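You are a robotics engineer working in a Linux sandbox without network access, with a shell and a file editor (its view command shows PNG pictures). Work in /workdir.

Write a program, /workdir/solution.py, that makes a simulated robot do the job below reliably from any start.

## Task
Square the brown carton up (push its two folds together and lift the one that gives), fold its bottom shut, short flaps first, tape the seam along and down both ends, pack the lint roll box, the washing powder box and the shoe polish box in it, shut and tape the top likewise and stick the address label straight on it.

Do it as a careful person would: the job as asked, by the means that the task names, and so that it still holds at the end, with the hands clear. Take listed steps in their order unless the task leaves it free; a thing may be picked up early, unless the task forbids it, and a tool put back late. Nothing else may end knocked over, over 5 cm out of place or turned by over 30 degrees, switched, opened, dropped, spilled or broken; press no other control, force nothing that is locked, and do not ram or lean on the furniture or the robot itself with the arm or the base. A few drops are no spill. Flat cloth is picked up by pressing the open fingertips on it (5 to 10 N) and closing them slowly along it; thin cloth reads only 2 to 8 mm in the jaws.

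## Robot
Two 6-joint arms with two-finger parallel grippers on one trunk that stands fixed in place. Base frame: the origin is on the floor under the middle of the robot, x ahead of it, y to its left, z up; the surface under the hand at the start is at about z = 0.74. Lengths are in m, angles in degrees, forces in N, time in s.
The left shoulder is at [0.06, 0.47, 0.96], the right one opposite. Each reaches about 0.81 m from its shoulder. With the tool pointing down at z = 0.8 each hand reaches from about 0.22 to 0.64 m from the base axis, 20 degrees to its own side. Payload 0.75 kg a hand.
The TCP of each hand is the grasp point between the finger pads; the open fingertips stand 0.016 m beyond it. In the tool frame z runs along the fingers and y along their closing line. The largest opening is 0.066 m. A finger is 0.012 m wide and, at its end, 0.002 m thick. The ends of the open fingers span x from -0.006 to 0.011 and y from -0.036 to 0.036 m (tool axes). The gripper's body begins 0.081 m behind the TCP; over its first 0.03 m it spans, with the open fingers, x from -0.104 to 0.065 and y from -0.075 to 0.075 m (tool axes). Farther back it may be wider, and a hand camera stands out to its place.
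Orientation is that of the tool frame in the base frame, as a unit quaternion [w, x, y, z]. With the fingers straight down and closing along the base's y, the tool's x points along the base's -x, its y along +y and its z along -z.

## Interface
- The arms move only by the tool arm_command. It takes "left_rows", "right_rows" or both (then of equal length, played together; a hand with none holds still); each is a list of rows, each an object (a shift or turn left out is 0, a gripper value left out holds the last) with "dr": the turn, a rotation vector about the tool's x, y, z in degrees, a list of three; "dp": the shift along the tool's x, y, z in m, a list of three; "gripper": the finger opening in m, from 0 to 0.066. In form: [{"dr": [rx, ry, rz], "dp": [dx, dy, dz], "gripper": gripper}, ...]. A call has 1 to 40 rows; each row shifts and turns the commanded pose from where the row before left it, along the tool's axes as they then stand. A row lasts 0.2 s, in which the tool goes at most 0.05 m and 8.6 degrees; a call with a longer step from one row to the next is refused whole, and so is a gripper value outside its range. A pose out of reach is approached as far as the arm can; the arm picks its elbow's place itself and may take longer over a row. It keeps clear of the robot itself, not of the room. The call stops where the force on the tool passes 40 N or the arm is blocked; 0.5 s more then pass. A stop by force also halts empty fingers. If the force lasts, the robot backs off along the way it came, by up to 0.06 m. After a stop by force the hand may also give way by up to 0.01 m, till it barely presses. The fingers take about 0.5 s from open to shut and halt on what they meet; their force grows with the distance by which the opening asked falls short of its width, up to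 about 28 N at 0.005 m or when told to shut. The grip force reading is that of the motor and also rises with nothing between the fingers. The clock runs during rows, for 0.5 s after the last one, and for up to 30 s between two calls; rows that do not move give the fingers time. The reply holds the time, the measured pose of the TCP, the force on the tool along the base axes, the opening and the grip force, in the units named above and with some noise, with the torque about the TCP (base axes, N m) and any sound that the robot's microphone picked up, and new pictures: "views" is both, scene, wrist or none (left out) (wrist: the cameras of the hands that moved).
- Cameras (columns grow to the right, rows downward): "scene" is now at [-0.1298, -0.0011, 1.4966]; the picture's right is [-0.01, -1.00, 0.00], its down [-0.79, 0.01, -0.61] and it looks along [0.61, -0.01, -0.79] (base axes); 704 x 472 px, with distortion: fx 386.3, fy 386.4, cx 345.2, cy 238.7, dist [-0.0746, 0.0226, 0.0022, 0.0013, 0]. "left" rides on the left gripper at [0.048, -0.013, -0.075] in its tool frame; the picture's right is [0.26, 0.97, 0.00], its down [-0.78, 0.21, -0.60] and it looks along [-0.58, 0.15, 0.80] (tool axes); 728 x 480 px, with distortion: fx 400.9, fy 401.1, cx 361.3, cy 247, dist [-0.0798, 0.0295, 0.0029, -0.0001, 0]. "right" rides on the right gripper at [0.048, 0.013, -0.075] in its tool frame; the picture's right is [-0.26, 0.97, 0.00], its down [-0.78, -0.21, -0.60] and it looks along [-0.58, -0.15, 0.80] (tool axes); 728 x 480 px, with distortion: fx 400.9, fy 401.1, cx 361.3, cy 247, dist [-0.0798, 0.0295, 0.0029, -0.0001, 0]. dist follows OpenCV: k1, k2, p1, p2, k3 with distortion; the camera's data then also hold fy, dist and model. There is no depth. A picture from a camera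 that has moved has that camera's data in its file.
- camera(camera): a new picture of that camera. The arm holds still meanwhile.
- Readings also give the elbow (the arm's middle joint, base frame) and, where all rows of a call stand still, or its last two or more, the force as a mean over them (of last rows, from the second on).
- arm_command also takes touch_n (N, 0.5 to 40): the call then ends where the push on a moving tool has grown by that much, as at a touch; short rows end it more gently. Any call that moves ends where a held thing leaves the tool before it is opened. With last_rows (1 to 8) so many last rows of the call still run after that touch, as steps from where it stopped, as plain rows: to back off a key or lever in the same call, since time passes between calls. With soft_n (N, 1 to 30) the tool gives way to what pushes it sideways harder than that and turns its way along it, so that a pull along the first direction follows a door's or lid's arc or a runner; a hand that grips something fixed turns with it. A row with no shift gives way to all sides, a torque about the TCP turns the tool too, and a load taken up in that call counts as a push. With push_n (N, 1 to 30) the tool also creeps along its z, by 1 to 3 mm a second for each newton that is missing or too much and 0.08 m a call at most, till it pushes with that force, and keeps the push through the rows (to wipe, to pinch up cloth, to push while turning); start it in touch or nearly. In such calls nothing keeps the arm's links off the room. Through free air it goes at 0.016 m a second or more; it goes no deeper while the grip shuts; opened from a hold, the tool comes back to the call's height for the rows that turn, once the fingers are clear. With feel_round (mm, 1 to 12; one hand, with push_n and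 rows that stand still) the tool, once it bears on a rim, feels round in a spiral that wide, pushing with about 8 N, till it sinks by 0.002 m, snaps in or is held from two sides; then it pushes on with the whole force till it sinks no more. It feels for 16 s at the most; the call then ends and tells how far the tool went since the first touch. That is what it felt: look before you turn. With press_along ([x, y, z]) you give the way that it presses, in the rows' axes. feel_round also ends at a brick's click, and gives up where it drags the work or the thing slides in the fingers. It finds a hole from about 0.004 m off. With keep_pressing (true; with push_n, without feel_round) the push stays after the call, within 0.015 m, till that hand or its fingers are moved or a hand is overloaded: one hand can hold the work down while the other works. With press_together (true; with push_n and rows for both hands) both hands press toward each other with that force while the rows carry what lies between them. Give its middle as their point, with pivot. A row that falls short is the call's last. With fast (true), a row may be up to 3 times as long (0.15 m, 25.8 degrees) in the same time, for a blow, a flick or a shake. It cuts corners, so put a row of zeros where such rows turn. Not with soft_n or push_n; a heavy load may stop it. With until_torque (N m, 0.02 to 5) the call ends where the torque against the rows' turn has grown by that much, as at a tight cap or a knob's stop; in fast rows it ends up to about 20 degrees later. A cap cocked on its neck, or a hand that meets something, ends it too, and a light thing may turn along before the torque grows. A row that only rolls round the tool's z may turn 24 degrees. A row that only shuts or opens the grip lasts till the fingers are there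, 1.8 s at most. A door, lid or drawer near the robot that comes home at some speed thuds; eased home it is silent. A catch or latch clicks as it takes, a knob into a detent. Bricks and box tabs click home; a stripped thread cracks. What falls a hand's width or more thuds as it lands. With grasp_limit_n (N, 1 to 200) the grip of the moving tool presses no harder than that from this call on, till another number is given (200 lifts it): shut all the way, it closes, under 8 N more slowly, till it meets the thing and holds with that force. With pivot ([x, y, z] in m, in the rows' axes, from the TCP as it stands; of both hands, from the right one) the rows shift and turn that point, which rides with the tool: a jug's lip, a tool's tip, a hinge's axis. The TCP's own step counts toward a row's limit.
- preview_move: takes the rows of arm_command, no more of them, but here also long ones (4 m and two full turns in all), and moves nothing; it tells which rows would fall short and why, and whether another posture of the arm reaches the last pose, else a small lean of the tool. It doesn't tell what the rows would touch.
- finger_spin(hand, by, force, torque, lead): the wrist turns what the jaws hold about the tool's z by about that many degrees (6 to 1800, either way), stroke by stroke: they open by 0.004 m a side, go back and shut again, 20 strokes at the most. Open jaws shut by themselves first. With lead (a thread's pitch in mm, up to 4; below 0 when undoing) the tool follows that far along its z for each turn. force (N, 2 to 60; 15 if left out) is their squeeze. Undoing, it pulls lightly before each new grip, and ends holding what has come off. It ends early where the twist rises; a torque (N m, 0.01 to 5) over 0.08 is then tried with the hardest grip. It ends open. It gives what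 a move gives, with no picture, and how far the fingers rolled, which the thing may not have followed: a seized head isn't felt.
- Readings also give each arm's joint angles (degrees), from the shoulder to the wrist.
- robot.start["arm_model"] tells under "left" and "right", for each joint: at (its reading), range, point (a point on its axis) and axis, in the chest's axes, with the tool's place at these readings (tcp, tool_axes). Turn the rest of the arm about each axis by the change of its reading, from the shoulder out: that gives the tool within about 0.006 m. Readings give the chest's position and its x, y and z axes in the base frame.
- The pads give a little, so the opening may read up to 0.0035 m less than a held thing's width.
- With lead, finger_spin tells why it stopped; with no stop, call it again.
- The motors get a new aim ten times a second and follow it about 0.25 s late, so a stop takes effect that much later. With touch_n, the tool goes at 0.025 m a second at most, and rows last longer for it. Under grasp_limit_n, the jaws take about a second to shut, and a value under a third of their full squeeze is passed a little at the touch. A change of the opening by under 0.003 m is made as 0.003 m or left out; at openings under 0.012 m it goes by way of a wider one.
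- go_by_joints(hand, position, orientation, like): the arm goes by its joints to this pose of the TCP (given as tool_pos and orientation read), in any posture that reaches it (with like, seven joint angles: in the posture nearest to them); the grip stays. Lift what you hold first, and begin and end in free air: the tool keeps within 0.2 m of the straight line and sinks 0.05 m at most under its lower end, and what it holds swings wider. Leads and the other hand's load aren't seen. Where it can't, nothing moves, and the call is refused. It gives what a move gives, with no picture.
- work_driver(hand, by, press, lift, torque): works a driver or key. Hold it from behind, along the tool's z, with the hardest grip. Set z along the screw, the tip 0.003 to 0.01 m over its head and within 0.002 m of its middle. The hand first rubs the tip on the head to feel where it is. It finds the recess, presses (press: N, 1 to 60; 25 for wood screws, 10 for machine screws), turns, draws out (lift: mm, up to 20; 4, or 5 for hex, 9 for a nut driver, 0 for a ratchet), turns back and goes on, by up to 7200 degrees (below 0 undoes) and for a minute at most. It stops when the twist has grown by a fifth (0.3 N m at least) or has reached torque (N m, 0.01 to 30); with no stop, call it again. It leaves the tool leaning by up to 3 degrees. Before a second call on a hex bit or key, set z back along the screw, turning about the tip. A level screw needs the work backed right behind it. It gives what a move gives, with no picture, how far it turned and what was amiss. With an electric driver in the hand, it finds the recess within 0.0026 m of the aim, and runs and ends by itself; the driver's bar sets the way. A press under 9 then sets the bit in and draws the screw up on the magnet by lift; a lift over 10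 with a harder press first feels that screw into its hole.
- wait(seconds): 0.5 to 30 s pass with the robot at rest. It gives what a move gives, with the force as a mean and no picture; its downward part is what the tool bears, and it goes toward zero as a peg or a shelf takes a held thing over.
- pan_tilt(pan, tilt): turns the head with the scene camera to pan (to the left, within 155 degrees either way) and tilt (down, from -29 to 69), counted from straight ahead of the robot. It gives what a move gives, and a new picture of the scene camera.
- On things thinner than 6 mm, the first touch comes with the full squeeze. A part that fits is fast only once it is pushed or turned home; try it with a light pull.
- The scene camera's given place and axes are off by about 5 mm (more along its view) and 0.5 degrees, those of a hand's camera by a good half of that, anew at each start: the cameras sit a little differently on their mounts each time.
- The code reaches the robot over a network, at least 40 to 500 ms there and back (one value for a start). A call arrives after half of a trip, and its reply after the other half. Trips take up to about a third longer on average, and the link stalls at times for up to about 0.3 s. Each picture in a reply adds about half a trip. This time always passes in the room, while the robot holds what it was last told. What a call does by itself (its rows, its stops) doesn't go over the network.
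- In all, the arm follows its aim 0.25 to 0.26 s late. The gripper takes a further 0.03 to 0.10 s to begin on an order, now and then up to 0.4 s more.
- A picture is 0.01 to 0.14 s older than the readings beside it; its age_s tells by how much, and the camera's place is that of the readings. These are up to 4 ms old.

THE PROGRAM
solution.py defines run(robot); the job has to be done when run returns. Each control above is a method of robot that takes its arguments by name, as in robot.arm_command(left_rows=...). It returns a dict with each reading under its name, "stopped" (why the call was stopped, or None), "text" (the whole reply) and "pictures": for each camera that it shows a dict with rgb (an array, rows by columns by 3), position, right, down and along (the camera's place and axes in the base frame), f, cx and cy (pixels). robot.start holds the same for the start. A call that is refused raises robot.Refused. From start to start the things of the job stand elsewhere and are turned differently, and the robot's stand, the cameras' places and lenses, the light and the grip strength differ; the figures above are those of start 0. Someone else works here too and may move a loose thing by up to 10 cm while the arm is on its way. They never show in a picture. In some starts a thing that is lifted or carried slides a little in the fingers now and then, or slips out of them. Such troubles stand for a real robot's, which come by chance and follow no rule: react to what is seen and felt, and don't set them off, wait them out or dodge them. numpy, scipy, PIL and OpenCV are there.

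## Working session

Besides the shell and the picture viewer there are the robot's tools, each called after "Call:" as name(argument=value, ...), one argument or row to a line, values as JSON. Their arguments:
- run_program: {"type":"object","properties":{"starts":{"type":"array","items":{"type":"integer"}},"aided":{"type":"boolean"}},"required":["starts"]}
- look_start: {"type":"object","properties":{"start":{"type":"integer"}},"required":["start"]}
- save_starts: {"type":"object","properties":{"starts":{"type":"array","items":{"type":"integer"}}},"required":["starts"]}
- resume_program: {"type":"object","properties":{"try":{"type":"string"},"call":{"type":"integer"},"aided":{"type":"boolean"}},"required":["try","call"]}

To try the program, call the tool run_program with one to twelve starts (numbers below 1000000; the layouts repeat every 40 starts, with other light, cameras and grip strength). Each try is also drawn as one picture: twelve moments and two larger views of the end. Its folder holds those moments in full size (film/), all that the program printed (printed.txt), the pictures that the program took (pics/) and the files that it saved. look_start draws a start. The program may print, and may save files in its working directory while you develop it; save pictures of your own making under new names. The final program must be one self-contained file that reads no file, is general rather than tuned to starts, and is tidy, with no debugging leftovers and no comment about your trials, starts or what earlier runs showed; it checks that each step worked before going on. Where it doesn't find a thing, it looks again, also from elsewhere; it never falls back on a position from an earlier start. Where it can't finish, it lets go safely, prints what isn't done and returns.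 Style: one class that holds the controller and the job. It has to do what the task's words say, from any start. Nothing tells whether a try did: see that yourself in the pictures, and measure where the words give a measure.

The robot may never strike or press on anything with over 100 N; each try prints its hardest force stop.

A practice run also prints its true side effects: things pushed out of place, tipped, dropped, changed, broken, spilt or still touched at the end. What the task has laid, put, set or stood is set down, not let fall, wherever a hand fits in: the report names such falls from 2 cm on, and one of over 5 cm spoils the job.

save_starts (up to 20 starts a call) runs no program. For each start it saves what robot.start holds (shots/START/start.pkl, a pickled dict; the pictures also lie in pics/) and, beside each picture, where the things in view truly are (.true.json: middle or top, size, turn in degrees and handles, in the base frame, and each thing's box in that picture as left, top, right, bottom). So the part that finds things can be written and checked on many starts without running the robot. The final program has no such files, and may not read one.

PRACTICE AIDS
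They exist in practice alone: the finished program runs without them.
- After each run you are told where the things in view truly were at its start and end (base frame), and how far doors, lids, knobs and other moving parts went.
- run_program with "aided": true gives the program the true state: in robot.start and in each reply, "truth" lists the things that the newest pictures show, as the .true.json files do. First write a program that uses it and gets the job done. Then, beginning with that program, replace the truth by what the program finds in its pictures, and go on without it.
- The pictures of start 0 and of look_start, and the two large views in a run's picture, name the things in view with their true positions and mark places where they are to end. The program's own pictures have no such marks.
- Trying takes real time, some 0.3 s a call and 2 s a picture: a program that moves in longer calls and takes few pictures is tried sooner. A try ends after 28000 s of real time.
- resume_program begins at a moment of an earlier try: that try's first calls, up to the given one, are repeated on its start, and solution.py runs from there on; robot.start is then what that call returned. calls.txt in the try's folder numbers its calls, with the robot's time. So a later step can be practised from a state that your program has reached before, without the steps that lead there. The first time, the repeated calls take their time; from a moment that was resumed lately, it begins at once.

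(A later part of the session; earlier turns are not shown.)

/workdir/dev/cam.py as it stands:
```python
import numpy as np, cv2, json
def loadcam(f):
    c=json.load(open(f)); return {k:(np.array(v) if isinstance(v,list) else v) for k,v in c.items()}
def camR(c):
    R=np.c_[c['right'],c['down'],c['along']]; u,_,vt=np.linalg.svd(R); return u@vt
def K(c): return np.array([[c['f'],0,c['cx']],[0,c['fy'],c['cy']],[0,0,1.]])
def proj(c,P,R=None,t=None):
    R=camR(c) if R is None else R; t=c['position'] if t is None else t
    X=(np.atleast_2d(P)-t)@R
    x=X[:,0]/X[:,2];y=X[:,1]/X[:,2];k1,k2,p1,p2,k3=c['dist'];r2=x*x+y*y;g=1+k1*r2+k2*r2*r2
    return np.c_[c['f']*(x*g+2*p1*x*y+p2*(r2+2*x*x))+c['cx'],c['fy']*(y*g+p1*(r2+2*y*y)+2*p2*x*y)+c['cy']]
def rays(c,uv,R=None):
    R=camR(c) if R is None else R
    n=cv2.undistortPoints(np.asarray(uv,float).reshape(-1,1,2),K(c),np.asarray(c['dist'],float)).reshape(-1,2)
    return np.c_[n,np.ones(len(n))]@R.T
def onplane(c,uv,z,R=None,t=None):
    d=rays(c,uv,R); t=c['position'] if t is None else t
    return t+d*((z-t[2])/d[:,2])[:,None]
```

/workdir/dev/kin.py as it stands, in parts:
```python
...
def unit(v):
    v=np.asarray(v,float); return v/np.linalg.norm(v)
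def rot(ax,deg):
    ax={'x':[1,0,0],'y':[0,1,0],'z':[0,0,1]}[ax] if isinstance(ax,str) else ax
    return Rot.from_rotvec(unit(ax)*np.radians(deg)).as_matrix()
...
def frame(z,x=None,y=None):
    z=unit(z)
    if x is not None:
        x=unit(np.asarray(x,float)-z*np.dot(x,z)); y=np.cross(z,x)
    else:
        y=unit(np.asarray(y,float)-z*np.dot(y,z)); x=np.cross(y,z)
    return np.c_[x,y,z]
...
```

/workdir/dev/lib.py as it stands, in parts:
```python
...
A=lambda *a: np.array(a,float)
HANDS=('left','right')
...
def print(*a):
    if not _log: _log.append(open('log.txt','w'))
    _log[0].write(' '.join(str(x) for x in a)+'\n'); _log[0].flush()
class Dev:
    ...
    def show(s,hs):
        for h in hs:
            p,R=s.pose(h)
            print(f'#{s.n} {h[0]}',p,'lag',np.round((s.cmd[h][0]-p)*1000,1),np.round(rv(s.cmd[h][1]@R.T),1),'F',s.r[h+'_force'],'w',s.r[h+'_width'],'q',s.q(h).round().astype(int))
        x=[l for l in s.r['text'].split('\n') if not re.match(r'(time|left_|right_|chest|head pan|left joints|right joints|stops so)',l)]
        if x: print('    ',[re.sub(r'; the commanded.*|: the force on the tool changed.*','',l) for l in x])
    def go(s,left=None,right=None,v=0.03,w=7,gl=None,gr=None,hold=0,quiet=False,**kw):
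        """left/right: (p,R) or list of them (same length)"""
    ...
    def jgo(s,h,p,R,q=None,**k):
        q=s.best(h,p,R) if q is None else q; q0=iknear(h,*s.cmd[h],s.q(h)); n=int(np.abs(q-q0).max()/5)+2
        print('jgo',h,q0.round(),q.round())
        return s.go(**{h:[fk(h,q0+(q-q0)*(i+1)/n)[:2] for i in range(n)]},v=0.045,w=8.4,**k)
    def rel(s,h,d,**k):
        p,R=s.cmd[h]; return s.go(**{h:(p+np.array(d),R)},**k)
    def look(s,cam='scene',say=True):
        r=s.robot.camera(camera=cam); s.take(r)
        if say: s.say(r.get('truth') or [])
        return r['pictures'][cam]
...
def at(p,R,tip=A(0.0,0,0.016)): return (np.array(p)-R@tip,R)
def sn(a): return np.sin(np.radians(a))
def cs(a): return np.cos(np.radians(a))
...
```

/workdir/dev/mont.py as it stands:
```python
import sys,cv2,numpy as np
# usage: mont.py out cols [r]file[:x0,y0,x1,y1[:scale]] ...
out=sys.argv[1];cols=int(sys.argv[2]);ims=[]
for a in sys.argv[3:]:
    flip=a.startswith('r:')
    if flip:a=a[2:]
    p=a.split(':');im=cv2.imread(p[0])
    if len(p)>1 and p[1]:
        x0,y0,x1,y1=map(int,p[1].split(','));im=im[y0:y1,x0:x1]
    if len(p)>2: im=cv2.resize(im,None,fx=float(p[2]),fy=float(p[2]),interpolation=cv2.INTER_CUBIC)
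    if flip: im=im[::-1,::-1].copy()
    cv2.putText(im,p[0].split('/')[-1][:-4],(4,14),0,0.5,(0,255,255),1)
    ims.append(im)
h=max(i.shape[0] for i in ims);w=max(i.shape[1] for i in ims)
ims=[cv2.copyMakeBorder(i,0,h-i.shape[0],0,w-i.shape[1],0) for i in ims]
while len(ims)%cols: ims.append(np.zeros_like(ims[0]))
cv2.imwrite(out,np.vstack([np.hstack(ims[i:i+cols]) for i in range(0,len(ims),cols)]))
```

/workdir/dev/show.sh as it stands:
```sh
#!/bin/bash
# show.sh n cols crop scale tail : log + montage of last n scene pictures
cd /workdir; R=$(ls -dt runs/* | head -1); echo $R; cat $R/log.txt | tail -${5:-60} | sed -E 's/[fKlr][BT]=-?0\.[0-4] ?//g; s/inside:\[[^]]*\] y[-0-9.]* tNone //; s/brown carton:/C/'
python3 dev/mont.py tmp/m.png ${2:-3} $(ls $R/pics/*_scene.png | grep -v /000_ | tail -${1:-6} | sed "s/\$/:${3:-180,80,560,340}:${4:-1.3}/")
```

View /workdir/tmp/m.png

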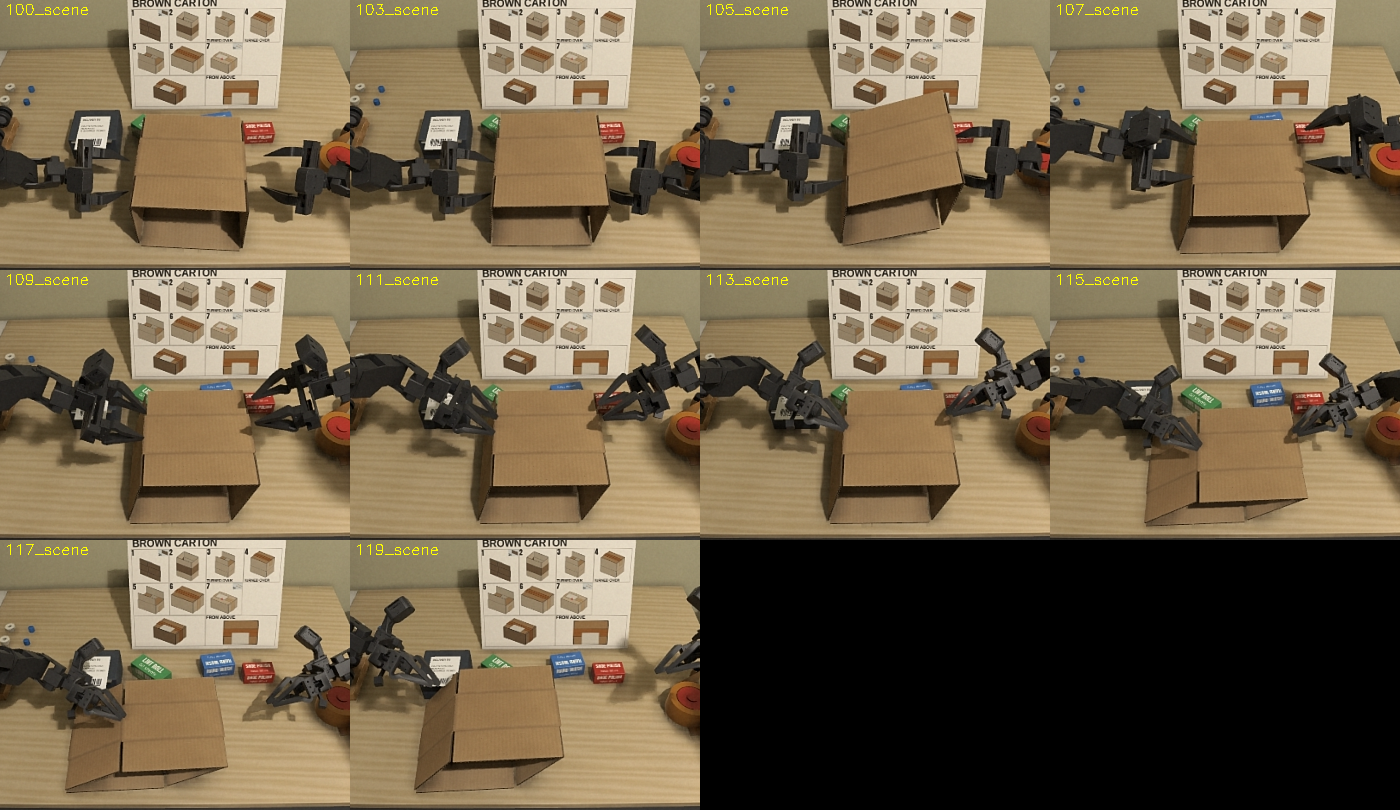

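```bash
cd /workdir; cat > solution.py <<'E'
import sys; sys.path.insert(0,'/workdir/dev')
from lib import *
def run(robot):
    d=Dev(robot,('031_start0',71))
    c=d.truth['brown carton']; M=rot('z',c['yaw']+90); C=np.array(c['centre'])+A(0,0,0.077)
    G=C+M@A(-0.126+0.022,0,0.077)
    def RR(M,e): return M@rot('y',e)@frame(X,x=Y)
    R=RR(M,35)
    d.jgo('right',G-R[:,2]*0.05-X*0.03,R,gr=0.066)
    d.go(right=(G,R),v=0.015); d.look()
    d.go(gr=0,hold=4); d.look()
    G1=A(0.44,-0.08,0.74+0.252-0.022+0.04)
    for a,e in ((20,50),(40,70),(60,90),(75,105),(90,112)):
        u=a/90; x=G[0]+(G1[0]-G[0])*u**2*0.7
        d.go(right=(A(x,G[1]+(G1[1]-G[1])*u,0.74+0.23*sn(a)+0.155*cs(a)+0.03*u+0.04*u**4),RR(M,e)),v=0.015,w=4); d.look()
    p,R=d.cmd['right']; p[2]=0.74+0.227
    d.go(right=(p,R),v=0.008); d.look()
    d.go(right=(p,RR(M,92)),w=3); d.look()
    d.go(gr=0.04,hold=3); d.rel('right',[0,0,0.08]); d.look()
    print(d.truth['brown carton'])
E
```

```text
(no output)
```

Call:
resume_program(
  try="031_start0",
  call=71,
  aided=true,
)

```text
start 0: the program ran to its end; ended at 116 s after 23 calls; force stops 0; side effects: post carton back bottom is still touched; picture: runs/033_start0/film.png
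truly, at the start (base frame, m): brown carton middle [0.405, 0.005, 0.742], turned -90.0 degrees; lint roll box middle [0.595, 0.079, 0.763], turned 138.0 degrees; brown carton inside top [0.36, 0.005, 0.818], turned -90.0 degrees; washing powder box middle [0.629, -0.098, 0.76], turned 10.0 degrees; shoe polish box middle [0.6, -0.205, 0.758], turned -177.0 degrees; address label middle [0.55, 0.22, 0.815], turned -90.0 degrees; brown carton back bottom flap middle [0.316, -0.145, 0.751], turned to 0.0 degrees (shut 90.0, open 0.0); brown carton back wall middle [0.405, -0.145, 0.751], turned to 178.0 degrees (shut 90.0, open 0.0); brown carton left bottom flap middle [0.32, 0.04, 0.748], turned to 0.0 degrees (shut 90.0, open 0.0); brown carton front bottom flap middle [0.316, 0.005, 0.742], turned to 0.0 degrees (shut 90.0, open 0.0); brown carton back top flap middle [0.494, -0.145, 0.751], turned to 0.0 degrees (shut 90.0, open 0.0); brown carton left wall middle [0.405, 0.04, 0.748], turned to 2.0 degrees (shut 90.0, open 0.0); brown carton left top flap middle [0.49, 0.04, 0.748], turned to 0.0 degrees (shut 90.0, open 0.0); brown carton front top flap middle [0.494, 0.005, 0.742], turned to 0.0 degrees (shut 90.0, open 0.0); label feeder middle [0.576, 0.22, 0.777], turned -90.0 degrees; red tape gun middle [0.444, -0.403, 0.769], turned 5.0 degrees
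truly, at the end (base frame, m): brown carton middle [0.362, -0.025, 0.765], turned -94.0 degrees; lint roll box middle [0.595, 0.079, 0.763], turned 138.0 degrees; washing powder box middle [0.629, -0.098, 0.76], turned 10.0 degrees; shoe polish box middle [0.6, -0.205, 0.758], turned -177.0 degrees; address label middle [0.55, 0.22, 0.815], turned -90.0 degrees; brown carton back bottom flap middle [0.31, -0.034, 0.944], turned to -17.0 degrees (shut 90.0, open 0.0); brown carton back wall middle [0.392, -0.04, 0.915], turned to 95.0 degrees (shut 90.0, open 0.0); brown carton right bottom flap middle [0.287, -0.138, 0.857], turned to 0.0 degrees (shut 90.0, open 0.0); brown carton left bottom flap middle [0.302, 0.085, 0.858], turned to -0.0 degrees (shut 90.0, open 0.0); brown carton right wall middle [0.37, -0.144, 0.84], turned to 85.0 degrees (shut 90.0, open 0.0); brown carton front bottom flap middle [0.275, -0.019, 0.784], turned to 0.4 degrees (shut 90.0, open 0.0); brown carton back top flap middle [0.479, -0.045, 0.896], turned to 0.0 degrees (shut 90.0, open 0.0); brown carton left wall middle [0.384, 0.079, 0.84], turned to 85.0 degrees (shut 90.0, open 0.0); brown carton right top flap middle [0.452, -0.149, 0.822], turned to -0.0 degrees (shut 90.0, open 0.0); brown carton left top flap middle [0.467, 0.074, 0.823], turned to 0.5 degrees (shut 90.0, open 0.0); brown carton front top flap middle [0.449, -0.031, 0.748], turned to 2.2 degrees (shut 90.0, open 0.0)
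truly, parts that move: brown carton back bottom flap turns from 90 (shut) to 0 (open) degrees: 0 at the start, -37.2 to 0 on the way, -17 at the end; brown carton back wall turns from 90 (shut) to 0 (open) degrees: 178 at the start, 86.8 to 178 on the way, 95 at the end; brown carton left bottom flap turns from 90 (shut) to 0 (open) degrees: 0 at the start, 0 to 0 on the way, -0 at the end; brown carton front bottom flap turns from 90 (shut) to 0 (open) degrees: 0 at the start, 0 to 0.4 on the way, 0.4 at the end; brown carton back top flap turns from 90 (shut) to 0 (open) degrees: 0 at the start, 0 to 0 on the way, 0 at the end; brown carton left wall turns from 90 (shut) to 0 (open) degrees: 2 at the start, 2 to 93.2 on the way, 85 at the end; brown carton left top flap turns from 90 (shut) to 0 (open) degrees: 0 at the start, 0 to 0.5 on the way, 0.5 at the end; brown carton front top flap turns from 90 (shut) to 0 (open) degrees: 0 at the start, 0 to 5.1 on the way, 2.2 at the end
```

```bash
cd /workdir; dev/show.sh 10 4 170,30,520,330 1.0 60 | cut -c1-170
```

```text
runs/033_start0
jgo right [51. 24. 55. -0. 92. 50.] [  91.   31.   88.  -57.   77. -153.]
#72 r [ 0.2304 -0.0184  0.9341] lag [-2.9  0.7 -5.7] [-0.8  0.2  0.6] F [0.0, 1.2, 1.5] w 0.0659 q [  88   30   86  -54   78 -143]
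#73 r [ 0.2201 -0.0148  0.9315] lag [-2.7  0.9 -6.8] [-1.1  0.2  0.6] F [0.4, 1.5, 2.1] w 0.0659 q [  90   30   88  -57   77 -153]
#74 r [ 0.29   -0.0194  0.8994] lag [-1.7  2.7 -3.4] [-0.5  0.1  0.4] F [-0.7, -4.0, 1.4] w 0.0659 q [  82   34   90  -61   69 -153]
#75 T Kw=87.7 C[0.392, -0.024, 0.742] y-94.0 t0 lT=0.5 lw=92.3 rw=92.3
#76 r [ 0.2908 -0.0133  0.9073] lag [ -2.5  -3.4 -11.3] [ 0.   1.8 -1.5] F [-2.2, -0.6, 8.6] w 0.0142 q [  82   33   89  -63   69 -154]
#77 T KB=-13.7 Kw=86.8 C[0.399, -0.025, 0.742] y-95.0 t0 lT=0.5 lw=93.2 rw=93.2
#78 r [ 0.2964 -0.0337  0.9632] lag [-2.9  2.9  7.9] [ 1.   0.8 -0.3] F [1.4, -0.1, -2.1] w 0.0034 q [  77   24   85  -43   70 -175]
#79 T KB=-33.7 Kw=93.9 C[0.356, -0.022, 0.764] y-95.0 t12 fT=3.9 lT=0.5 lw=86.1 rw=86.1
#80 r [ 0.2964 -0.0338  0.9633] lag [0. 0. 0.] [0. 0. 0.] F [0.8, 0.1, -2.4] w 0.0034 q [  77   24   85  -43   70 -175]
     ['right hand out of reach, approached as far as the arm can: row 1 (row 1: joint 6 at its end (1 is at the shoulder); short by 0.006 m and 2.0 degrees)']
#81 T KB=-33.7 Kw=93.9 C[0.356, -0.022, 0.764] y-95.0 t12 fT=3.9 lT=0.5 lw=86.1 rw=86.1
#82 r [ 0.2968 -0.0344  0.9638] lag [0. 0. 0.] [0. 0. 0.] F [0.1, 0.6, -2.3] w 0.0034 q [  76   24   85  -43   71 -176]
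     ['right hand out of reach, approached as far as the arm can: row 1 (row 1: joint 6 at its end (1 is at the shoulder); short by 0.008 m and 3.0 degrees)']
#83 T KB=-33.7 Kw=94.2 C[0.355, -0.022, 0.764] y-96.0 t13 fT=4.0 lT=0.5 lw=85.8 rw=85.8
#84 r [ 0.2965 -0.0346  0.9656] lag [0. 0. 0.] [0. 0. 0.] F [0.7, 5.2, -0.9] w 0.0034 q [  76   23   85  -43   71 -176]
     ['right hand out of reach, approached as far as the arm can: row 1 (row 1: joint 6 at its end (1 is at the shoulder); short by 0.004 m and 2.0 degrees)']
#85 T KB=-33.6 Kw=94.3 C[0.353, -0.022, 0.765] y-96.0 t13 fT=3.9 lT=0.5 lw=85.7 rw=85.7
#86 r [ 0.2972 -0.0348  0.9662] lag [0. 0. 0.] [0. 0. 0.] F [2.7, 5.5, -1.3] w 0.0032 q [  76   23   85  -42   70 -176]
     ['right hand out of reach, approached as far as the arm can: row 1 (row 1: joint 6 at its end (1 is at the shoulder); short by 0.003 m and 2.0 degrees)']
#87 T KB=-33.6 Kw=94.1 C[0.353, -0.021, 0.766] y-96.0 t13 fT=4.2 lT=0.5 lw=85.9 rw=85.9
#88 r [ 0.2971 -0.0348  0.9664] lag [0.1 0.  0.6] [-0.2  0.   0. ] F [2.3, 5.9, -0.9] w 0.0032 q [  76   23   85  -42   70 -176]
#89 T KB=-33.6 Kw=94.1 C[0.353, -0.021, 0.766] y-96.0 t13 fT=4.2 lT=0.5 lw=85.9 rw=85.9
#90 r [ 0.2933 -0.0363  0.9644] lag [0. 0. 0.] [0. 0. 0.] F [2.0, 7.4, 0.3] w 0.0034 q [  76   23   85  -40   70 -176]
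     ['right hand out of reach, approached as far as the arm can: row 8 (row 8: joint 6 at its end (1 is at the shoulder); short by 0.002 m and 3.0 degrees)']
#91 T KB=-37.2 Kw=94.2 C[0.352, -0.02, 0.764] y-96.0 t12 lT=0.5 lw=85.8 rw=85.8
#92 r [ 0.2919 -0.0364  0.9631] lag [1.4 0.1 1.3] [-0.6 -0.5  0.7] F [0.7, 5.7, -1.3] w 0.0403 q [  76   23   85  -39   70 -176]
#93 r [ 0.2908 -0.0359  0.9686] lag [0. 0. 0.] [0. 0. 0.] F [1.2, 5.4, -1.0] w 0.0403 q [  76   22   85  -39   70 -175]
     ['right hand out of reach, approached as far as the arm can: row 1 (row 1: joint 6 at its end (1 is at the shoulder); short by 0.02 m and 1.0 degrees)']
#94 T KB=-17.0 Kw=95.0 C[0.362, -0.025, 0.765] y-94.0 t12 fT=2.2 lT=0.5 lw=85.0 rw=85.0
{'name': 'brown carton', 'centre': [0.362, -0.025, 0.765], 'size': [0.22, 0.101, 0.004], 'yaw': -94.0, 'tilt': 12, 'foot_top_z': [0.753, 0.777]}
```

View /workdir/tmp/m.png

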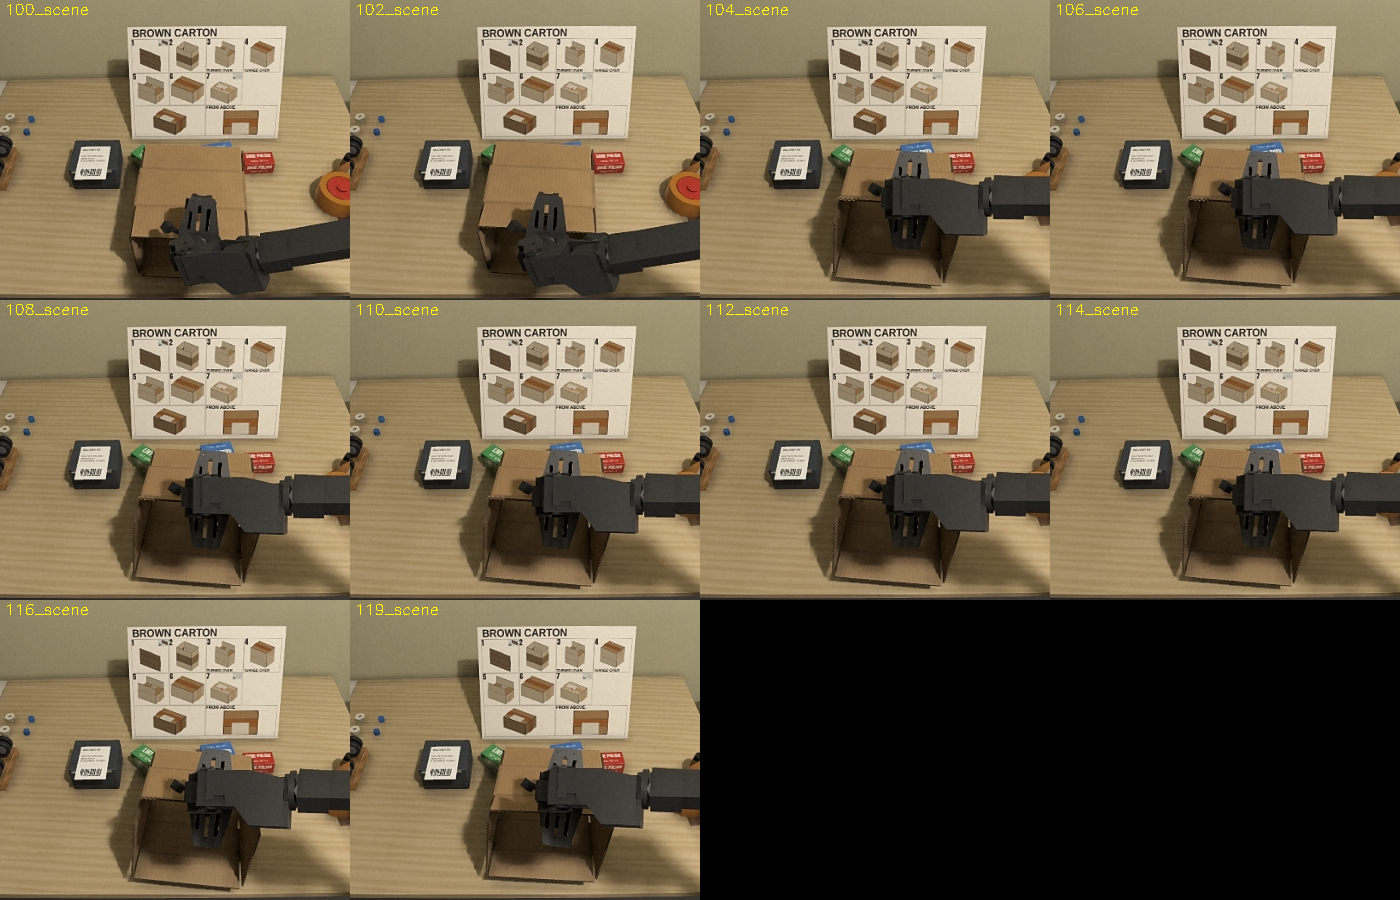

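```bash
cd /workdir; sed -i 's/frame(X,x=Y)/frame(X,x=-Y)/' solution.py; cat solution.py
```

```text
import sys; sys.path.insert(0,'/workdir/dev')
from lib import *
def run(robot):
    d=Dev(robot,('031_start0',71))
    c=d.truth['brown carton']; M=rot('z',c['yaw']+90); C=np.array(c['centre'])+A(0,0,0.077)
    G=C+M@A(-0.126+0.022,0,0.077)
    def RR(M,e): return M@rot('y',e)@frame(X,x=-Y)
    R=RR(M,35)
    d.jgo('right',G-R[:,2]*0.05-X*0.03,R,gr=0.066)
    d.go(right=(G,R),v=0.015); d.look()
    d.go(gr=0,hold=4); d.look()
    G1=A(0.44,-0.08,0.74+0.252-0.022+0.04)
    for a,e in ((20,50),(40,70),(60,90),(75,105),(90,112)):
        u=a/90; x=G[0]+(G1[0]-G[0])*u**2*0.7
        d.go(right=(A(x,G[1]+(G1[1]-G[1])*u,0.74+0.23*sn(a)+0.155*cs(a)+0.03*u+0.04*u**4),RR(M,e)),v=0.015,w=4); d.look()
    p,R=d.cmd['right']; p[2]=0.74+0.227
    d.go(right=(p,R),v=0.008); d.look()
    d.go(right=(p,RR(M,92)),w=3); d.look()
    d.go(gr=0.04,hold=3); d.rel('right',[0,0,0.08]); d.look()
    print(d.truth['brown carton'])
```

Call:
resume_program(
  try="031_start0",
  call=71,
  aided=true,
)

```text
start 0: the program ran to its end; ended at 112 s after 22 calls; force stops 0; side effects: none; picture: runs/034_start0/film.png
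truly, at the start (base frame, m): brown carton middle [0.405, 0.005, 0.742], turned -90.0 degrees; lint roll box middle [0.595, 0.079, 0.763], turned 138.0 degrees; brown carton inside top [0.36, 0.005, 0.818], turned -90.0 degrees; washing powder box middle [0.629, -0.098, 0.76], turned 10.0 degrees; shoe polish box middle [0.6, -0.205, 0.758], turned -177.0 degrees; address label middle [0.55, 0.22, 0.815], turned -90.0 degrees; brown carton back bottom flap middle [0.316, -0.145, 0.751], turned to 0.0 degrees (shut 90.0, open 0.0); brown carton back wall middle [0.405, -0.145, 0.751], turned to 178.0 degrees (shut 90.0, open 0.0); brown carton left bottom flap middle [0.32, 0.04, 0.748], turned to 0.0 degrees (shut 90.0, open 0.0); brown carton front bottom flap middle [0.316, 0.005, 0.742], turned to 0.0 degrees (shut 90.0, open 0.0); brown carton back top flap middle [0.494, -0.145, 0.751], turned to 0.0 degrees (shut 90.0, open 0.0); brown carton left wall middle [0.405, 0.04, 0.748], turned to 2.0 degrees (shut 90.0, open 0.0); brown carton left top flap middle [0.49, 0.04, 0.748], turned to 0.0 degrees (shut 90.0, open 0.0); brown carton front top flap middle [0.494, 0.005, 0.742], turned to 0.0 degrees (shut 90.0, open 0.0); label feeder middle [0.576, 0.22, 0.777], turned -90.0 degrees; red tape gun middle [0.444, -0.403, 0.769], turned 5.0 degrees
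truly, at the end (base frame, m): brown carton middle [0.252, -0.012, 0.866], turned -104.0 degrees; lint roll box middle [0.595, 0.079, 0.763], turned 138.0 degrees; brown carton inside top [0.327, -0.03, 0.911], turned -104.0 degrees; washing powder box middle [0.629, -0.098, 0.76], turned 10.0 degrees; shoe polish box middle [0.6, -0.205, 0.758], turned -177.0 degrees; address label middle [0.55, 0.22, 0.815], turned -90.0 degrees; brown carton back bottom flap middle [0.405, -0.071, 0.954], turned to -15.6 degrees (shut 90.0, open 0.0); brown carton right bottom flap middle [0.296, -0.149, 0.951], turned to -0.0 degrees (shut 90.0, open 0.0); brown carton front bottom flap middle [0.253, -0.012, 0.955], turned to 0.3 degrees (shut 90.0, open 0.0); brown carton left bottom flap middle [0.351, 0.068, 0.951], turned to 0.0 degrees (shut 90.0, open 0.0); brown carton back wall middle [0.395, -0.069, 0.866], turned to 98.3 degrees (shut 90.0, open 0.0); brown carton right wall middle [0.297, -0.149, 0.866], turned to 81.7 degrees (shut 90.0, open 0.0); brown carton left wall middle [0.351, 0.068, 0.866], turned to 81.7 degrees (shut 90.0, open 0.0); brown carton back top flap middle [0.395, -0.069, 0.778], turned to 0.4 degrees (shut 90.0, open 0.0); twin castor middle [0.555, 0.482, 0.784], turned -90.0 degrees; brown carton right top flap middle [0.296, -0.149, 0.782], turned to 0.0 degrees (shut 90.0, open 0.0)
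truly, parts that move: brown carton back bottom flap turns from 90 (shut) to 0 (open) degrees: 0 at the start, -34.2 to 0 on the way, -15.6 at the end; brown carton back wall turns from 90 (shut) to 0 (open) degrees: 178 at the start, 87.6 to 178 on the way, 98.3 at the end; brown carton left bottom flap turns from 90 (shut) to 0 (open) degrees: 0 at the start, 0 to 0 on the way, 0 at the end; brown carton front bottom flap turns from 90 (shut) to 0 (open) degrees: 0 at the start, 0 to 0.4 on the way, 0.3 at the end; brown carton back top flap turns from 90 (shut) to 0 (open) degrees: 0 at the start, 0 to 0.4 on the way, 0.4 at the end; brown carton left wall turns from 90 (shut) to 0 (open) degrees: 2 at the start, 2 to 92.4 on the way, 81.7 at the end; brown carton left top flap turns from 90 (shut) to 0 (open) degrees: 0 at the start, 0 to 0.5 on the way, 0.5 at the end; brown carton front top flap turns from 90 (shut) to 0 (open) degrees: 0 at the start, 0 to 4.8 on the way, 1 at the end
```

```bash
cd /workdir; dev/show.sh 10 4 170,30,520,330 1.0 60 | cut -c1-170
```

```text
runs/034_start0
jgo right [51. 24. 55. -0. 92. 50.] [ 91.  31.  88. -57.  77.  27.]
#72 r [ 0.2194 -0.0134  0.9296] lag [-2.  -0.5 -4.9] [-1.   0.4  0.3] F [0.0, 0.8, 1.7] w 0.0659 q [ 91  31  88 -57  77  27]
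#73 r [ 0.2892 -0.0187  0.9   ] lag [-0.9  2.  -4. ] [-0.5  0.3  0.1] F [0.0, -1.3, 1.8] w 0.0659 q [ 82  34  89 -62  69  27]
#74 T Kw=87.7 lT=0.5 lw=92.3 rw=92.3
#75 r [ 0.2904 -0.0141  0.907 ] lag [ -2.1  -2.6 -11. ] [ 0.3  1.9 -1.6] F [-0.9, 1.3, 9.5] w 0.0144 q [ 82  33  89 -63  69  26]
#76 T KB=-13.0 Kw=87.6 C[0.399, -0.025, 0.742] y-95.0 t0 lT=0.5 lw=92.4 rw=92.4
#77 r [ 0.2967 -0.0341  0.9628] lag [-3.2  3.3  8.3] [ 1.3  0.5 -0.4] F [1.0, 0.4, -1.9] w 0.0034 q [ 76  24  85 -43  70   4]
#78 T KB=-34.2 Kw=94.5 C[0.357, -0.022, 0.763] y-95.0 t12 fT=3.7 lT=0.5 lw=85.5 rw=85.5
#79 r [ 0.3133 -0.0476  1.017 ] lag [-4.1  2.7  4.5] [ 0.9  0.3 -0.5] F [0.5, -2.3, -1.4] w 0.0029 q [ 67  22  70 -20  82 -18]
#80 T KB=-28.5 Kw=96.5 C[0.273, -0.018, 0.82] y-94.0 t41 lT=0.5 lw=83.5 rw=83.5
#81 r [ 0.3381 -0.0623  1.0464] lag [-2.6  3.4 -1.8] [-0.1  0.7 -0.1] F [-4.5, -7.0, -4.9] w 0.0026 q [ 56  29  51   0 100 -30]
#82 T KB=-15.6 Kw=96.5 C[0.202, -0.02, 0.915] y-94.0 t77 lT=0.5 lw=83.5 rw=83.5
#83 r [ 0.3655 -0.0719  1.0483] lag [-3.5  2.4 -1.7] [-0.1  0.2  0.2] F [-6.0, -7.8, -4.7] w 0.0026 q [ 48  44  26  13 119 -32]
#84 T KB=-16.7 Kw=96.5 C[0.201, -0.031, 0.956] y-94.0 t91 lT=0.5 lw=83.5 rw=83.5
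#85 r [ 0.377  -0.0745  1.0443] lag [0. 0. 0.] [0. 0. 0.] F [-3.3, -1.4, -1.5] w 0.0026 q [ 46  51  13  17 125 -31]
     ['right hand out of reach, approached as far as the arm can: row 2 (row 2: joint 5 at its end (1 is at the shoulder); short by 0.009 m and 2.0 degrees)']
#86 T KB=-17.0 Kw=96.5 C[0.21, -0.033, 0.959] y-94.0 t92 fT=1.0 lT=0.5 lw=83.5 rw=83.5
#87 r [ 0.3774 -0.0742  1.0471] lag [ -0.4  -0.3 -80.1] [-0.6  0.4  0. ] F [-0.9, 1.2, -0.5] w 0.0026 q [ 46  51  12  17 125 -31]
#88 T KB=-17.0 Kw=96.5 C[0.21, -0.033, 0.959] y-94.0 t92 fT=1.0 lT=0.5 lw=83.5 rw=83.5
#89 r [ 0.3772 -0.076   1.0321] lag [ -0.2   1.5 -65.1] [ 1.4 -1.4 -0.2] F [8.9, 9.4, 2.5] w 0.0026 q [ 50  36  42   2 105 -35]
#90 T KB=-17.3 Kw=96.5 C[0.236, -0.038, 0.904] y-94.0 t79 lT=0.5 lw=83.5 rw=83.5
#91 r [ 0.3773 -0.0762  1.0317] lag [ -0.3   1.7 -64.7] [ 1.6 -1.4 -0.4] F [1.7, 2.7, -2.2] w 0.0405 q [ 50  36  42   2 105 -36]
#92 r [ 0.3752 -0.078   1.0898] lag [0. 0. 0.] [0. 0. 0.] F [-1.6, -2.4, 0.4] w 0.0405 q [ 50  45  14   2 123 -35]
     ['right hand out of reach, approached as far as the arm can: row 2 (row 2: joint 5 at its end (1 is at the shoulder); short by 0.01 m and 0.0 degrees)']
#93 T KB=-15.6 Kw=98.3 C[0.252, -0.012, 0.866] y-104.0 t90 lw=81.7 rw=81.7
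{'name': 'brown carton', 'centre': [0.252, -0.012, 0.866], 'size': [0.22, 0.101, 0.004], 'yaw': -104.0, 'tilt': 90, 'foot_top_z': [0.816, 0.917]}
```

View /workdir/tmp/m.png

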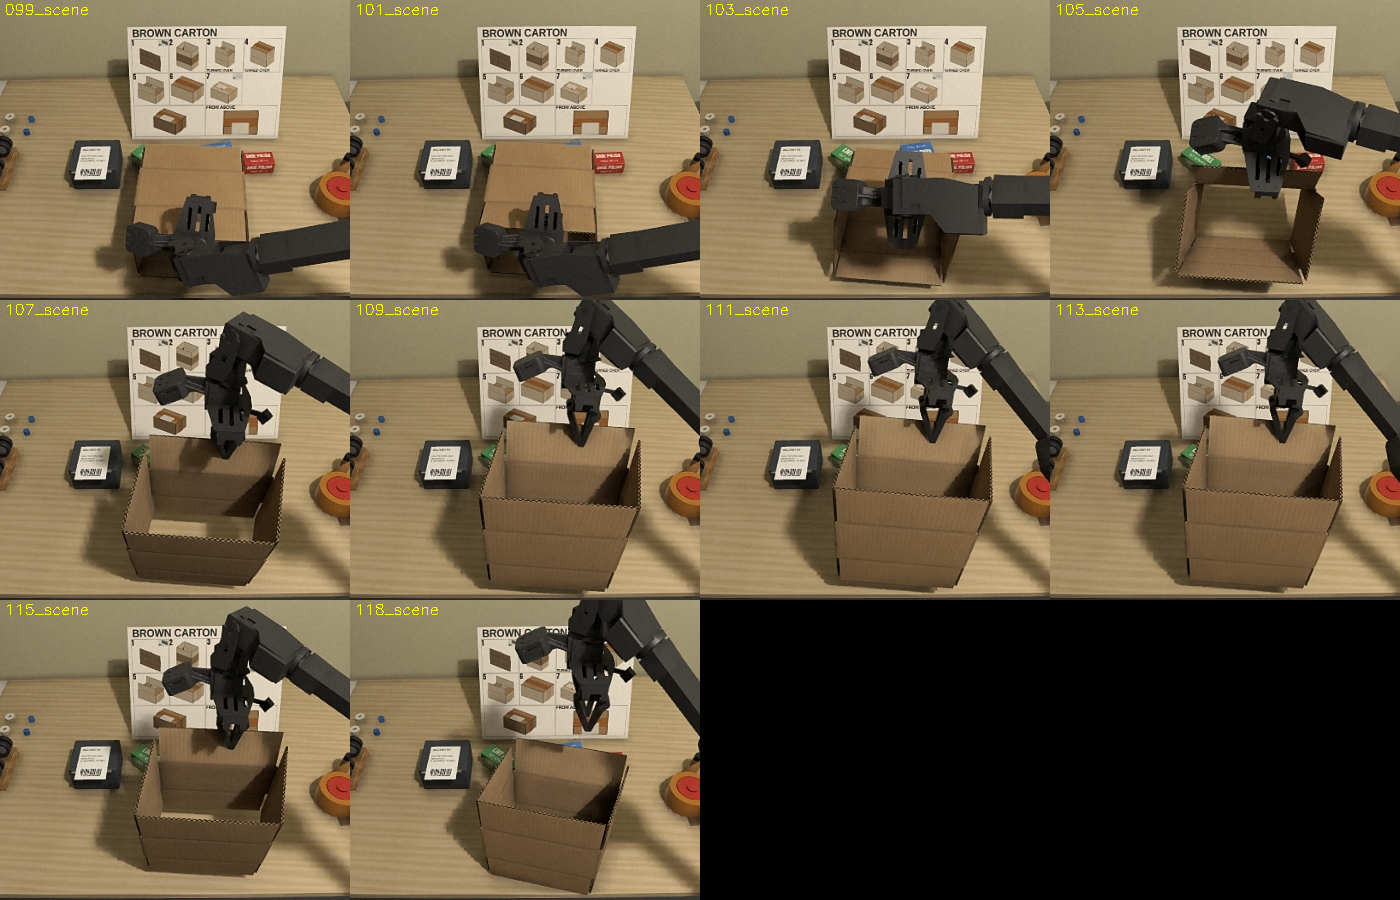

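```bash
cd /workdir; python3 - <<'E'
import re
s=open('dev/lib.py').read()
s=s.replace("(time|left_|right_|chest|head pan|left joints|right joints|stops so)","(time|left_|right_|chest|head pan|(left|right) joints?[^a-z]*(angles|:)[^a-z]*$|stops so)")
open('dev/lib.py','w').write(s)
E
cat > solution.py <<'E'
import sys; sys.path.insert(0,'/workdir/dev')
from lib import *
def run(robot):
    d=Dev(robot,('034_start0',93))
    print(d.r['text'])
    f={h:d.truth[h+' bottom flap'] for h in HANDS}; print(f)
    H={h:np.array(f[h]['pivot']) for h in HANDS}
    n=unit(H['left']-H['right']); u={'left':-n,'right':n}
    def P(h,s,z,e):
        return at(H[h]+u[h]*s+Z*z,frame(u[h]*cs(e)-Z*sn(e),x=-u[h]),A(0.0025,0,0.016))
    for h in HANDS: d.jgo(h,*P(h,-0.06,0.13,45),gl=0,gr=0,quiet=True)
    d.go(**{h:P(h,-0.03,0.052,45) for h in HANDS}); d.look()
    for a in (30,60,80,95,110,125,140,150):
        r=0.052
        d.go(**{h:P(h,r*sn(a),r*cs(a),45+25*min(1,a/110)) for h in HANDS},v=0.008); d.look()
    d.go(**{h:P(h,0.04,0.0,70) for h in HANDS},v=0.008); d.look()
    d.go(**{h:P(h,0.03,0.05,60) for h in HANDS},v=0.008); d.look()
    d.go(**{h:P(h,-0.1,0.13,45) for h in HANDS}); d.look()
E
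```

```text
(no output)
```

Call:
resume_program(
  try="034_start0",
  call=93,
  aided=true,
)

```text
start 0: the program ran to its end; ended at 141 s after 26 calls; force stops 0; side effects: none; picture: runs/035_start0/film.png
truly, at the start (base frame, m): brown carton middle [0.405, 0.005, 0.742], turned -90.0 degrees; lint roll box middle [0.595, 0.079, 0.763], turned 138.0 degrees; brown carton inside top [0.36, 0.005, 0.818], turned -90.0 degrees; washing powder box middle [0.629, -0.098, 0.76], turned 10.0 degrees; shoe polish box middle [0.6, -0.205, 0.758], turned -177.0 degrees; address label middle [0.55, 0.22, 0.815], turned -90.0 degrees; brown carton back bottom flap middle [0.316, -0.145, 0.751], turned to 0.0 degrees (shut 90.0, open 0.0); brown carton back wall middle [0.405, -0.145, 0.751], turned to 178.0 degrees (shut 90.0, open 0.0); brown carton left bottom flap middle [0.32, 0.04, 0.748], turned to 0.0 degrees (shut 90.0, open 0.0); brown carton front bottom flap middle [0.316, 0.005, 0.742], turned to 0.0 degrees (shut 90.0, open 0.0); brown carton back top flap middle [0.494, -0.145, 0.751], turned to 0.0 degrees (shut 90.0, open 0.0); brown carton left wall middle [0.405, 0.04, 0.748], turned to 2.0 degrees (shut 90.0, open 0.0); brown carton left top flap middle [0.49, 0.04, 0.748], turned to 0.0 degrees (shut 90.0, open 0.0); brown carton front top flap middle [0.494, 0.005, 0.742], turned to 0.0 degrees (shut 90.0, open 0.0); label feeder middle [0.576, 0.22, 0.777], turned -90.0 degrees; red tape gun middle [0.444, -0.403, 0.769], turned 5.0 degrees
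truly, at the end (base frame, m): brown carton middle [0.269, -0.03, 0.866], turned -54.0 degrees; lint roll box middle [0.595, 0.079, 0.763], turned 138.0 degrees; brown carton inside top [0.331, 0.015, 0.911], turned -54.0 degrees; washing powder box middle [0.629, -0.098, 0.76], turned 10.0 degrees; shoe polish box middle [0.6, -0.205, 0.758], turned -177.0 degrees; address label middle [0.55, 0.22, 0.815], turned -90.0 degrees; brown carton left bottom flap middle [0.281, 0.067, 0.951], turned to 1.4 degrees (shut 90.0, open 0.0); brown carton back bottom flap middle [0.428, -0.012, 0.954], turned to -12.6 degrees (shut 90.0, open 0.0); brown carton right bottom flap middle [0.409, -0.114, 0.951], turned to 1.4 degrees (shut 90.0, open 0.0); brown carton left wall middle [0.281, 0.068, 0.866], turned to 58.4 degrees (shut 90.0, open 0.0); brown carton front bottom flap middle [0.269, -0.03, 0.955], turned to -0.3 degrees (shut 90.0, open 0.0); brown carton back wall middle [0.421, -0.017, 0.866], turned to 121.6 degrees (shut 90.0, open 0.0); brown carton right wall middle [0.41, -0.115, 0.866], turned to 58.4 degrees (shut 90.0, open 0.0); brown carton left top flap middle [0.281, 0.067, 0.782], turned to 0.5 degrees (shut 90.0, open 0.0); brown carton back top flap middle [0.422, -0.017, 0.778], turned to -0.4 degrees (shut 90.0, open 0.0); label feeder middle [0.576, 0.22, 0.777], turned -90.0 degrees
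truly, parts that move: brown carton back bottom flap turns from 90 (shut) to 0 (open) degrees: 0 at the start, -34.2 to 0 on the way, -12.6 at the end; brown carton back wall turns from 90 (shut) to 0 (open) degrees: 178 at the start, 87.6 to 178 on the way, 121.6 at the end; brown carton left bottom flap turns from 90 (shut) to 0 (open) degrees: 0 at the start, 0 to 3.8 on the way, 1.4 at the end; brown carton front bottom flap turns from 90 (shut) to 0 (open) degrees: 0 at the start, -1.6 to 0.4 on the way, -0.3 at the end; brown carton back top flap turns from 90 (shut) to 0 (open) degrees: 0 at the start, -0.6 to 0.4 on the way, -0.4 at the end; brown carton left wall turns from 90 (shut) to 0 (open) degrees: 2 at the start, 2 to 92.4 on the way, 58.4 at the end; brown carton left top flap turns from 90 (shut) to 0 (open) degrees: 0 at the start, 0 to 0.5 on the way, 0.5 at the end; brown carton front top flap turns from 90 (shut) to 0 (open) degrees: 0 at the start, -0.6 to 1 on the way, 0.5 at the end
```

```bash
cd /workdir; dev/show.sh 12 4 190,60,540,360 1.0 80 | cut -c1-170
```

```text
runs/035_start0
taken
{'left': {'name': 'brown carton left bottom flap', 'centre': [0.351, 0.068, 0.951], 'handles': [[0.373, 0.059, 0.981]], 'moves': 'turns', 'axis': [0.93, -0.38, 0.0], 'piv
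jgo left [  4. -13. 106.   0.  87.   4.] [ 30.   8.  92.  46.  72. -86.]
jgo right [ 51.  44.  15.   2. 123. -35.] [ 32. -26. 127.  39.  50. -62.]
#96 l [0.3581 0.1078 0.9775] lag [ 2.6 -1.5  0.6] [ 0.4 -0.2  0.1] F [0.7, -0.1, 2.0] w 0.0 q [ 34  13 100  51  60 -94]
#96 r [ 0.2865 -0.189   0.9813] lag [-0.2  1.7 -3.2] [-0.2  0.6 -0.5] F [1.0, -0.8, 1.3] w 0.0 q [ 37 -16 134  52  35 -76]
     ["left joints allow a turn about the tool's z of: [80.0, -270.0]", "right joints allow a turn about the tool's z of: [250.0, -100.0]"]
#97 T KB=-15.6 Kw=98.3 C[0.252, -0.012, 0.866] y-104.0 t90 fT=1.0 lT=0.5 lw=81.7 rw=81.7
#98 l [0.3438 0.0545 0.9667] lag [ 2.8 -4.   5.5] [-0.1 -0.9 -0.2] F [-3.2, 4.6, -0.6] w 0.0 q [ 43  18  92  41  57 -79]
#98 r [ 0.2985 -0.1334  0.9711] lag [1.9 1.9 1.1] [-0.2  0.   0.5] F [-3.1, -4.5, 0.3] w 0.0 q [ 46  -5 122  34  33 -53]
     ["left joints allow a turn about the tool's z of: [90.0, -250.0]", "right joints allow a turn about the tool's z of: [230.0, -120.0]"]
#99 T KB=-15.6 Kw=128.8 C[0.267, -0.021, 0.866] y-72.0 t90 fB=-0.5 fT=0.9 lB=3.8 lT=0.5 lw=51.2 rB=4.0 rw=51.2
#100 l [0.3406 0.0352 0.9484] lag [ 0.9 -4.9  5.6] [-0.1 -0.6 -0.5] F [-4.1, 5.7, -1.9] w 0.0 q [ 47  22  86  31  58 -70]
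#100 r [ 0.3061 -0.1137  0.9558] lag [-0.6  2.4 -1.8] [-0.5  0.5  0.6] F [-3.5, -4.7, 3.0] w 0.0 q [ 49   1 115  22  36 -41]
     ["left joints allow a turn about the tool's z of: [100.0, -240.0]", "right joints allow a turn about the tool's z of: [210.0, -130.0]"]
#101 T KB=-15.6 Kw=143.6 C[0.259, -0.012, 0.866] y-62.0 t90 fB=-1.6 lB=2.8 lT=0.5 lw=36.4 rB=4.5 rw=36.4
#102 l [0.3384 0.0268 0.9332] lag [ 1.2 -3.6  4.2] [-0.2 -0.9 -0.3] F [-3.2, 5.3, 0.8] w 0.0 q [ 50  26  83  26  59 -65]
#102 r [ 0.3071 -0.1064  0.9363] lag [0.3 2.2 1.1] [ 0.  -0.1  0.5] F [-2.4, -5.4, 0.8] w 0.0 q [ 51   6 112  17  39 -35]
     ["left joints allow a turn about the tool's z of: [110.0, -240.0]", "right joints allow a turn about the tool's z of: [210.0, -140.0]"]
#103 T KB=-13.3 Kw=149.3 C[0.258, -0.006, 0.866] y-60.0 t90 fB=-1.4 fT=-0.6 lB=1.6 lT=0.5 lw=30.7 rB=2.6 rw=30.7
#104 l [0.3372 0.0251 0.9201] lag [ 2.1 -3.4  4. ] [ 0.  -0.7 -0.6] F [-3.0, 5.7, -0.6] w 0.0 q [ 51  27  82  22  59 -62]
#104 r [ 0.3075 -0.1054  0.9228] lag [0.2 2.7 1.3] [-0.   0.1  0.3] F [-3.1, -4.7, 0.0] w 0.0 q [ 52   8 110  14  41 -33]
     ["left joints allow a turn about the tool's z of: [110.0, -230.0]", "right joints allow a turn about the tool's z of: [200.0, -140.0]"]
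#105 T KB=-11.8 Kw=150.3 C[0.259, -0.008, 0.866] y-59.0 t90 fB=-1.3 fT=-0.6 lB=1.9 lT=0.5 lw=29.7 rB=3.0 rw=29.7
#106 l [0.3383 0.0264 0.9063] lag [ 1.5 -2.7  4.8] [-0.1 -0.7 -0.2] F [-4.8, 7.2, 0.3] w 0.0 q [ 52  29  80  19  60 -60]
#106 r [ 0.3069 -0.1068  0.9103] lag [0.3 2.1 0.8] [-0.2 -0.1  0.5] F [-3.1, -6.0, 0.1] w 0.0 q [ 52  10 109  12  43 -30]
     ["left joints allow a turn about the tool's z of: [110.0, -230.0]", "right joints allow a turn about the tool's z of: [200.0, -140.0]"]
#107 T KB=-11.8 Kw=149.9 C[0.26, -0.012, 0.866] y-56.0 t90 fB=-1.3 fT=-0.5 lB=1.5 lT=0.5 lw=30.1 rB=2.9 rw=30.1
#108 l [0.3393 0.0276 0.899 ] lag [2.  2.1 0.1] [ 0.2 -0.4  0.2] F [1.8, -0.8, 1.9] w 0.0 q [ 52  29  82  19  58 -61]
#108 r [ 0.3055 -0.1089  0.9029] lag [ 0.2 -1.8 -3.8] [-0.3  0.3  0.1] F [0.2, 0.7, 2.5] w 0.0 q [ 52  11 110  12  41 -31]
     ["left joints allow a turn about the tool's z of: [110.0, -230.0]", "right joints allow a turn about the tool's z of: [200.0, -140.0]"]
#109 T KB=-11.8 Kw=148.0 C[0.258, -0.014, 0.866] y-56.0 t90 fB=-1.3 lB=1.5 lT=0.5 lw=32.0 rB=2.0 rw=32.0
#110 l [0.3428 0.037  0.8873] lag [0.8 1.6 1.8] [ 0.3 -0.6 -0.4] F [2.3, -1.2, 0.4] w 0.0 q [ 50  29  84  20  56 -63]
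#110 r [ 0.3023 -0.1164  0.8915] lag [ 1.1 -3.2 -2.4] [-0.2  0.3 -0.1] F [1.0, 1.0, 1.6] w 0.0 q [ 52  11 113  13  39 -33]
     ["left joints allow a turn about the tool's z of: [110.0, -230.0]", "right joints allow a turn about the tool's z of: [210.0, -140.0]"]
#111 T KB=-13.9 Kw=141.2 C[0.256, -0.021, 0.867] y-56.0 t90 fB=-1.3 lB=1.4 lT=0.5 lw=38.8 rB=1.4 rw=38.8
#112 l [0.3414 0.0444 0.8774] lag [4.  1.4 6.5] [-0.2 -0.9 -0. ] F [2.4, -3.7, 1.1] w 0.0 q [ 50  29  86  20  55 -64]
#112 r [ 0.2989 -0.1248  0.8807] lag [ 2.7 -2.   3.2] [ 0.2 -0.1 -0. ] F [2.7, 2.9, -0.3] w 0.0 q [ 52  11 115  14  37 -34]
     ["left joints allow a turn about the tool's z of: [110.0, -240.0]", "right joints allow a turn about the tool's z of: [210.0, -140.0]"]
#113 T KB=-13.9 Kw=135.3 C[0.253, -0.028, 0.866] y-57.0 t90 fB=-1.3 lB=1.4 lT=0.5 lw=44.7 rB=1.4 rw=44.7
#114 l [0.3381 0.0369 0.9074] lag [ 3.8 -4.6 21.5] [-1.5 -1.9 -0.1] F [-0.1, 0.3, -3.2] w 0.0 q [ 51  28  81  19  62 -60]
#114 r [ 0.3046 -0.1173  0.9177] lag [ 0.5  4.  11.2] [ 1.2 -1.   0.7] F [0.6, -1.4, -4.6] w 0.0 q [ 52   9 109  11  46 -30]
     ["left joints allow a turn about the tool's z of: [110.0, -230.0]", "right joints allow a turn about the tool's z of: [200.0, -140.0]"]
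#115 T KB=-12.8 Kw=141.9 C[0.261, -0.02, 0.889] y-57.0 t88 fB=-0.7 lB=1.4 lT=0.5 lw=38.1 rB=1.6 rw=38.1
#116 l [0.3432 0.0437 0.9626] lag [ 1.9  0.9 15.5] [-1.1 -1.3  0. ] F [6.1, -6.0, -0.5] w 0.0 q [ 47  22  84  29  62 -68]
#116 r [ 0.3005 -0.124   0.9723] lag [ 1.4 -1.6  5.8] [ 1.  -0.4 -0.3] F [2.9, 4.4, -0.5] w 0.0 q [ 49  -1 113  19  43 -38]
     ["left joints allow a turn about the tool's z of: [100.0, -240.0]", "right joints allow a turn about the tool's z of: [210.0, -130.0]"]
#117 T KB=-12.6 KT=-0.6 Kw=134.0 C[0.26, -0.034, 0.867] y-53.0 t86 fT=0.5 lB=1.3 lT=0.5 lw=46.0 rB=1.4 rw=46.0
#118 l [0.379  0.1714 1.0443] lag [-1.1  2.8 11.8] [-0.3 -1.3 -0.2] F [6.4, -2.9, 0.9] w 0.0 q [ 24   8  95  46  75 -91]
#118 r [ 0.2705 -0.2538  1.0539] lag [-1.4 -1.4  2.2] [ 0.3  0.2 -0. ] F [3.5, 2.4, 1.2] w 0.0 q [ 24 -31 131  41  56 -68]
     ["left joints allow a turn about the tool's z of: [80.0, -260.0]", "right joints allow a turn about the tool's z of: [240.0, -100.0]"]
#119 T KB=-12.6 Kw=121.6 C[0.269, -0.03, 0.866] y-54.0 t90 lB=1.4 lT=0.5 lw=58.4 rB=1.4 rw=58.4
```

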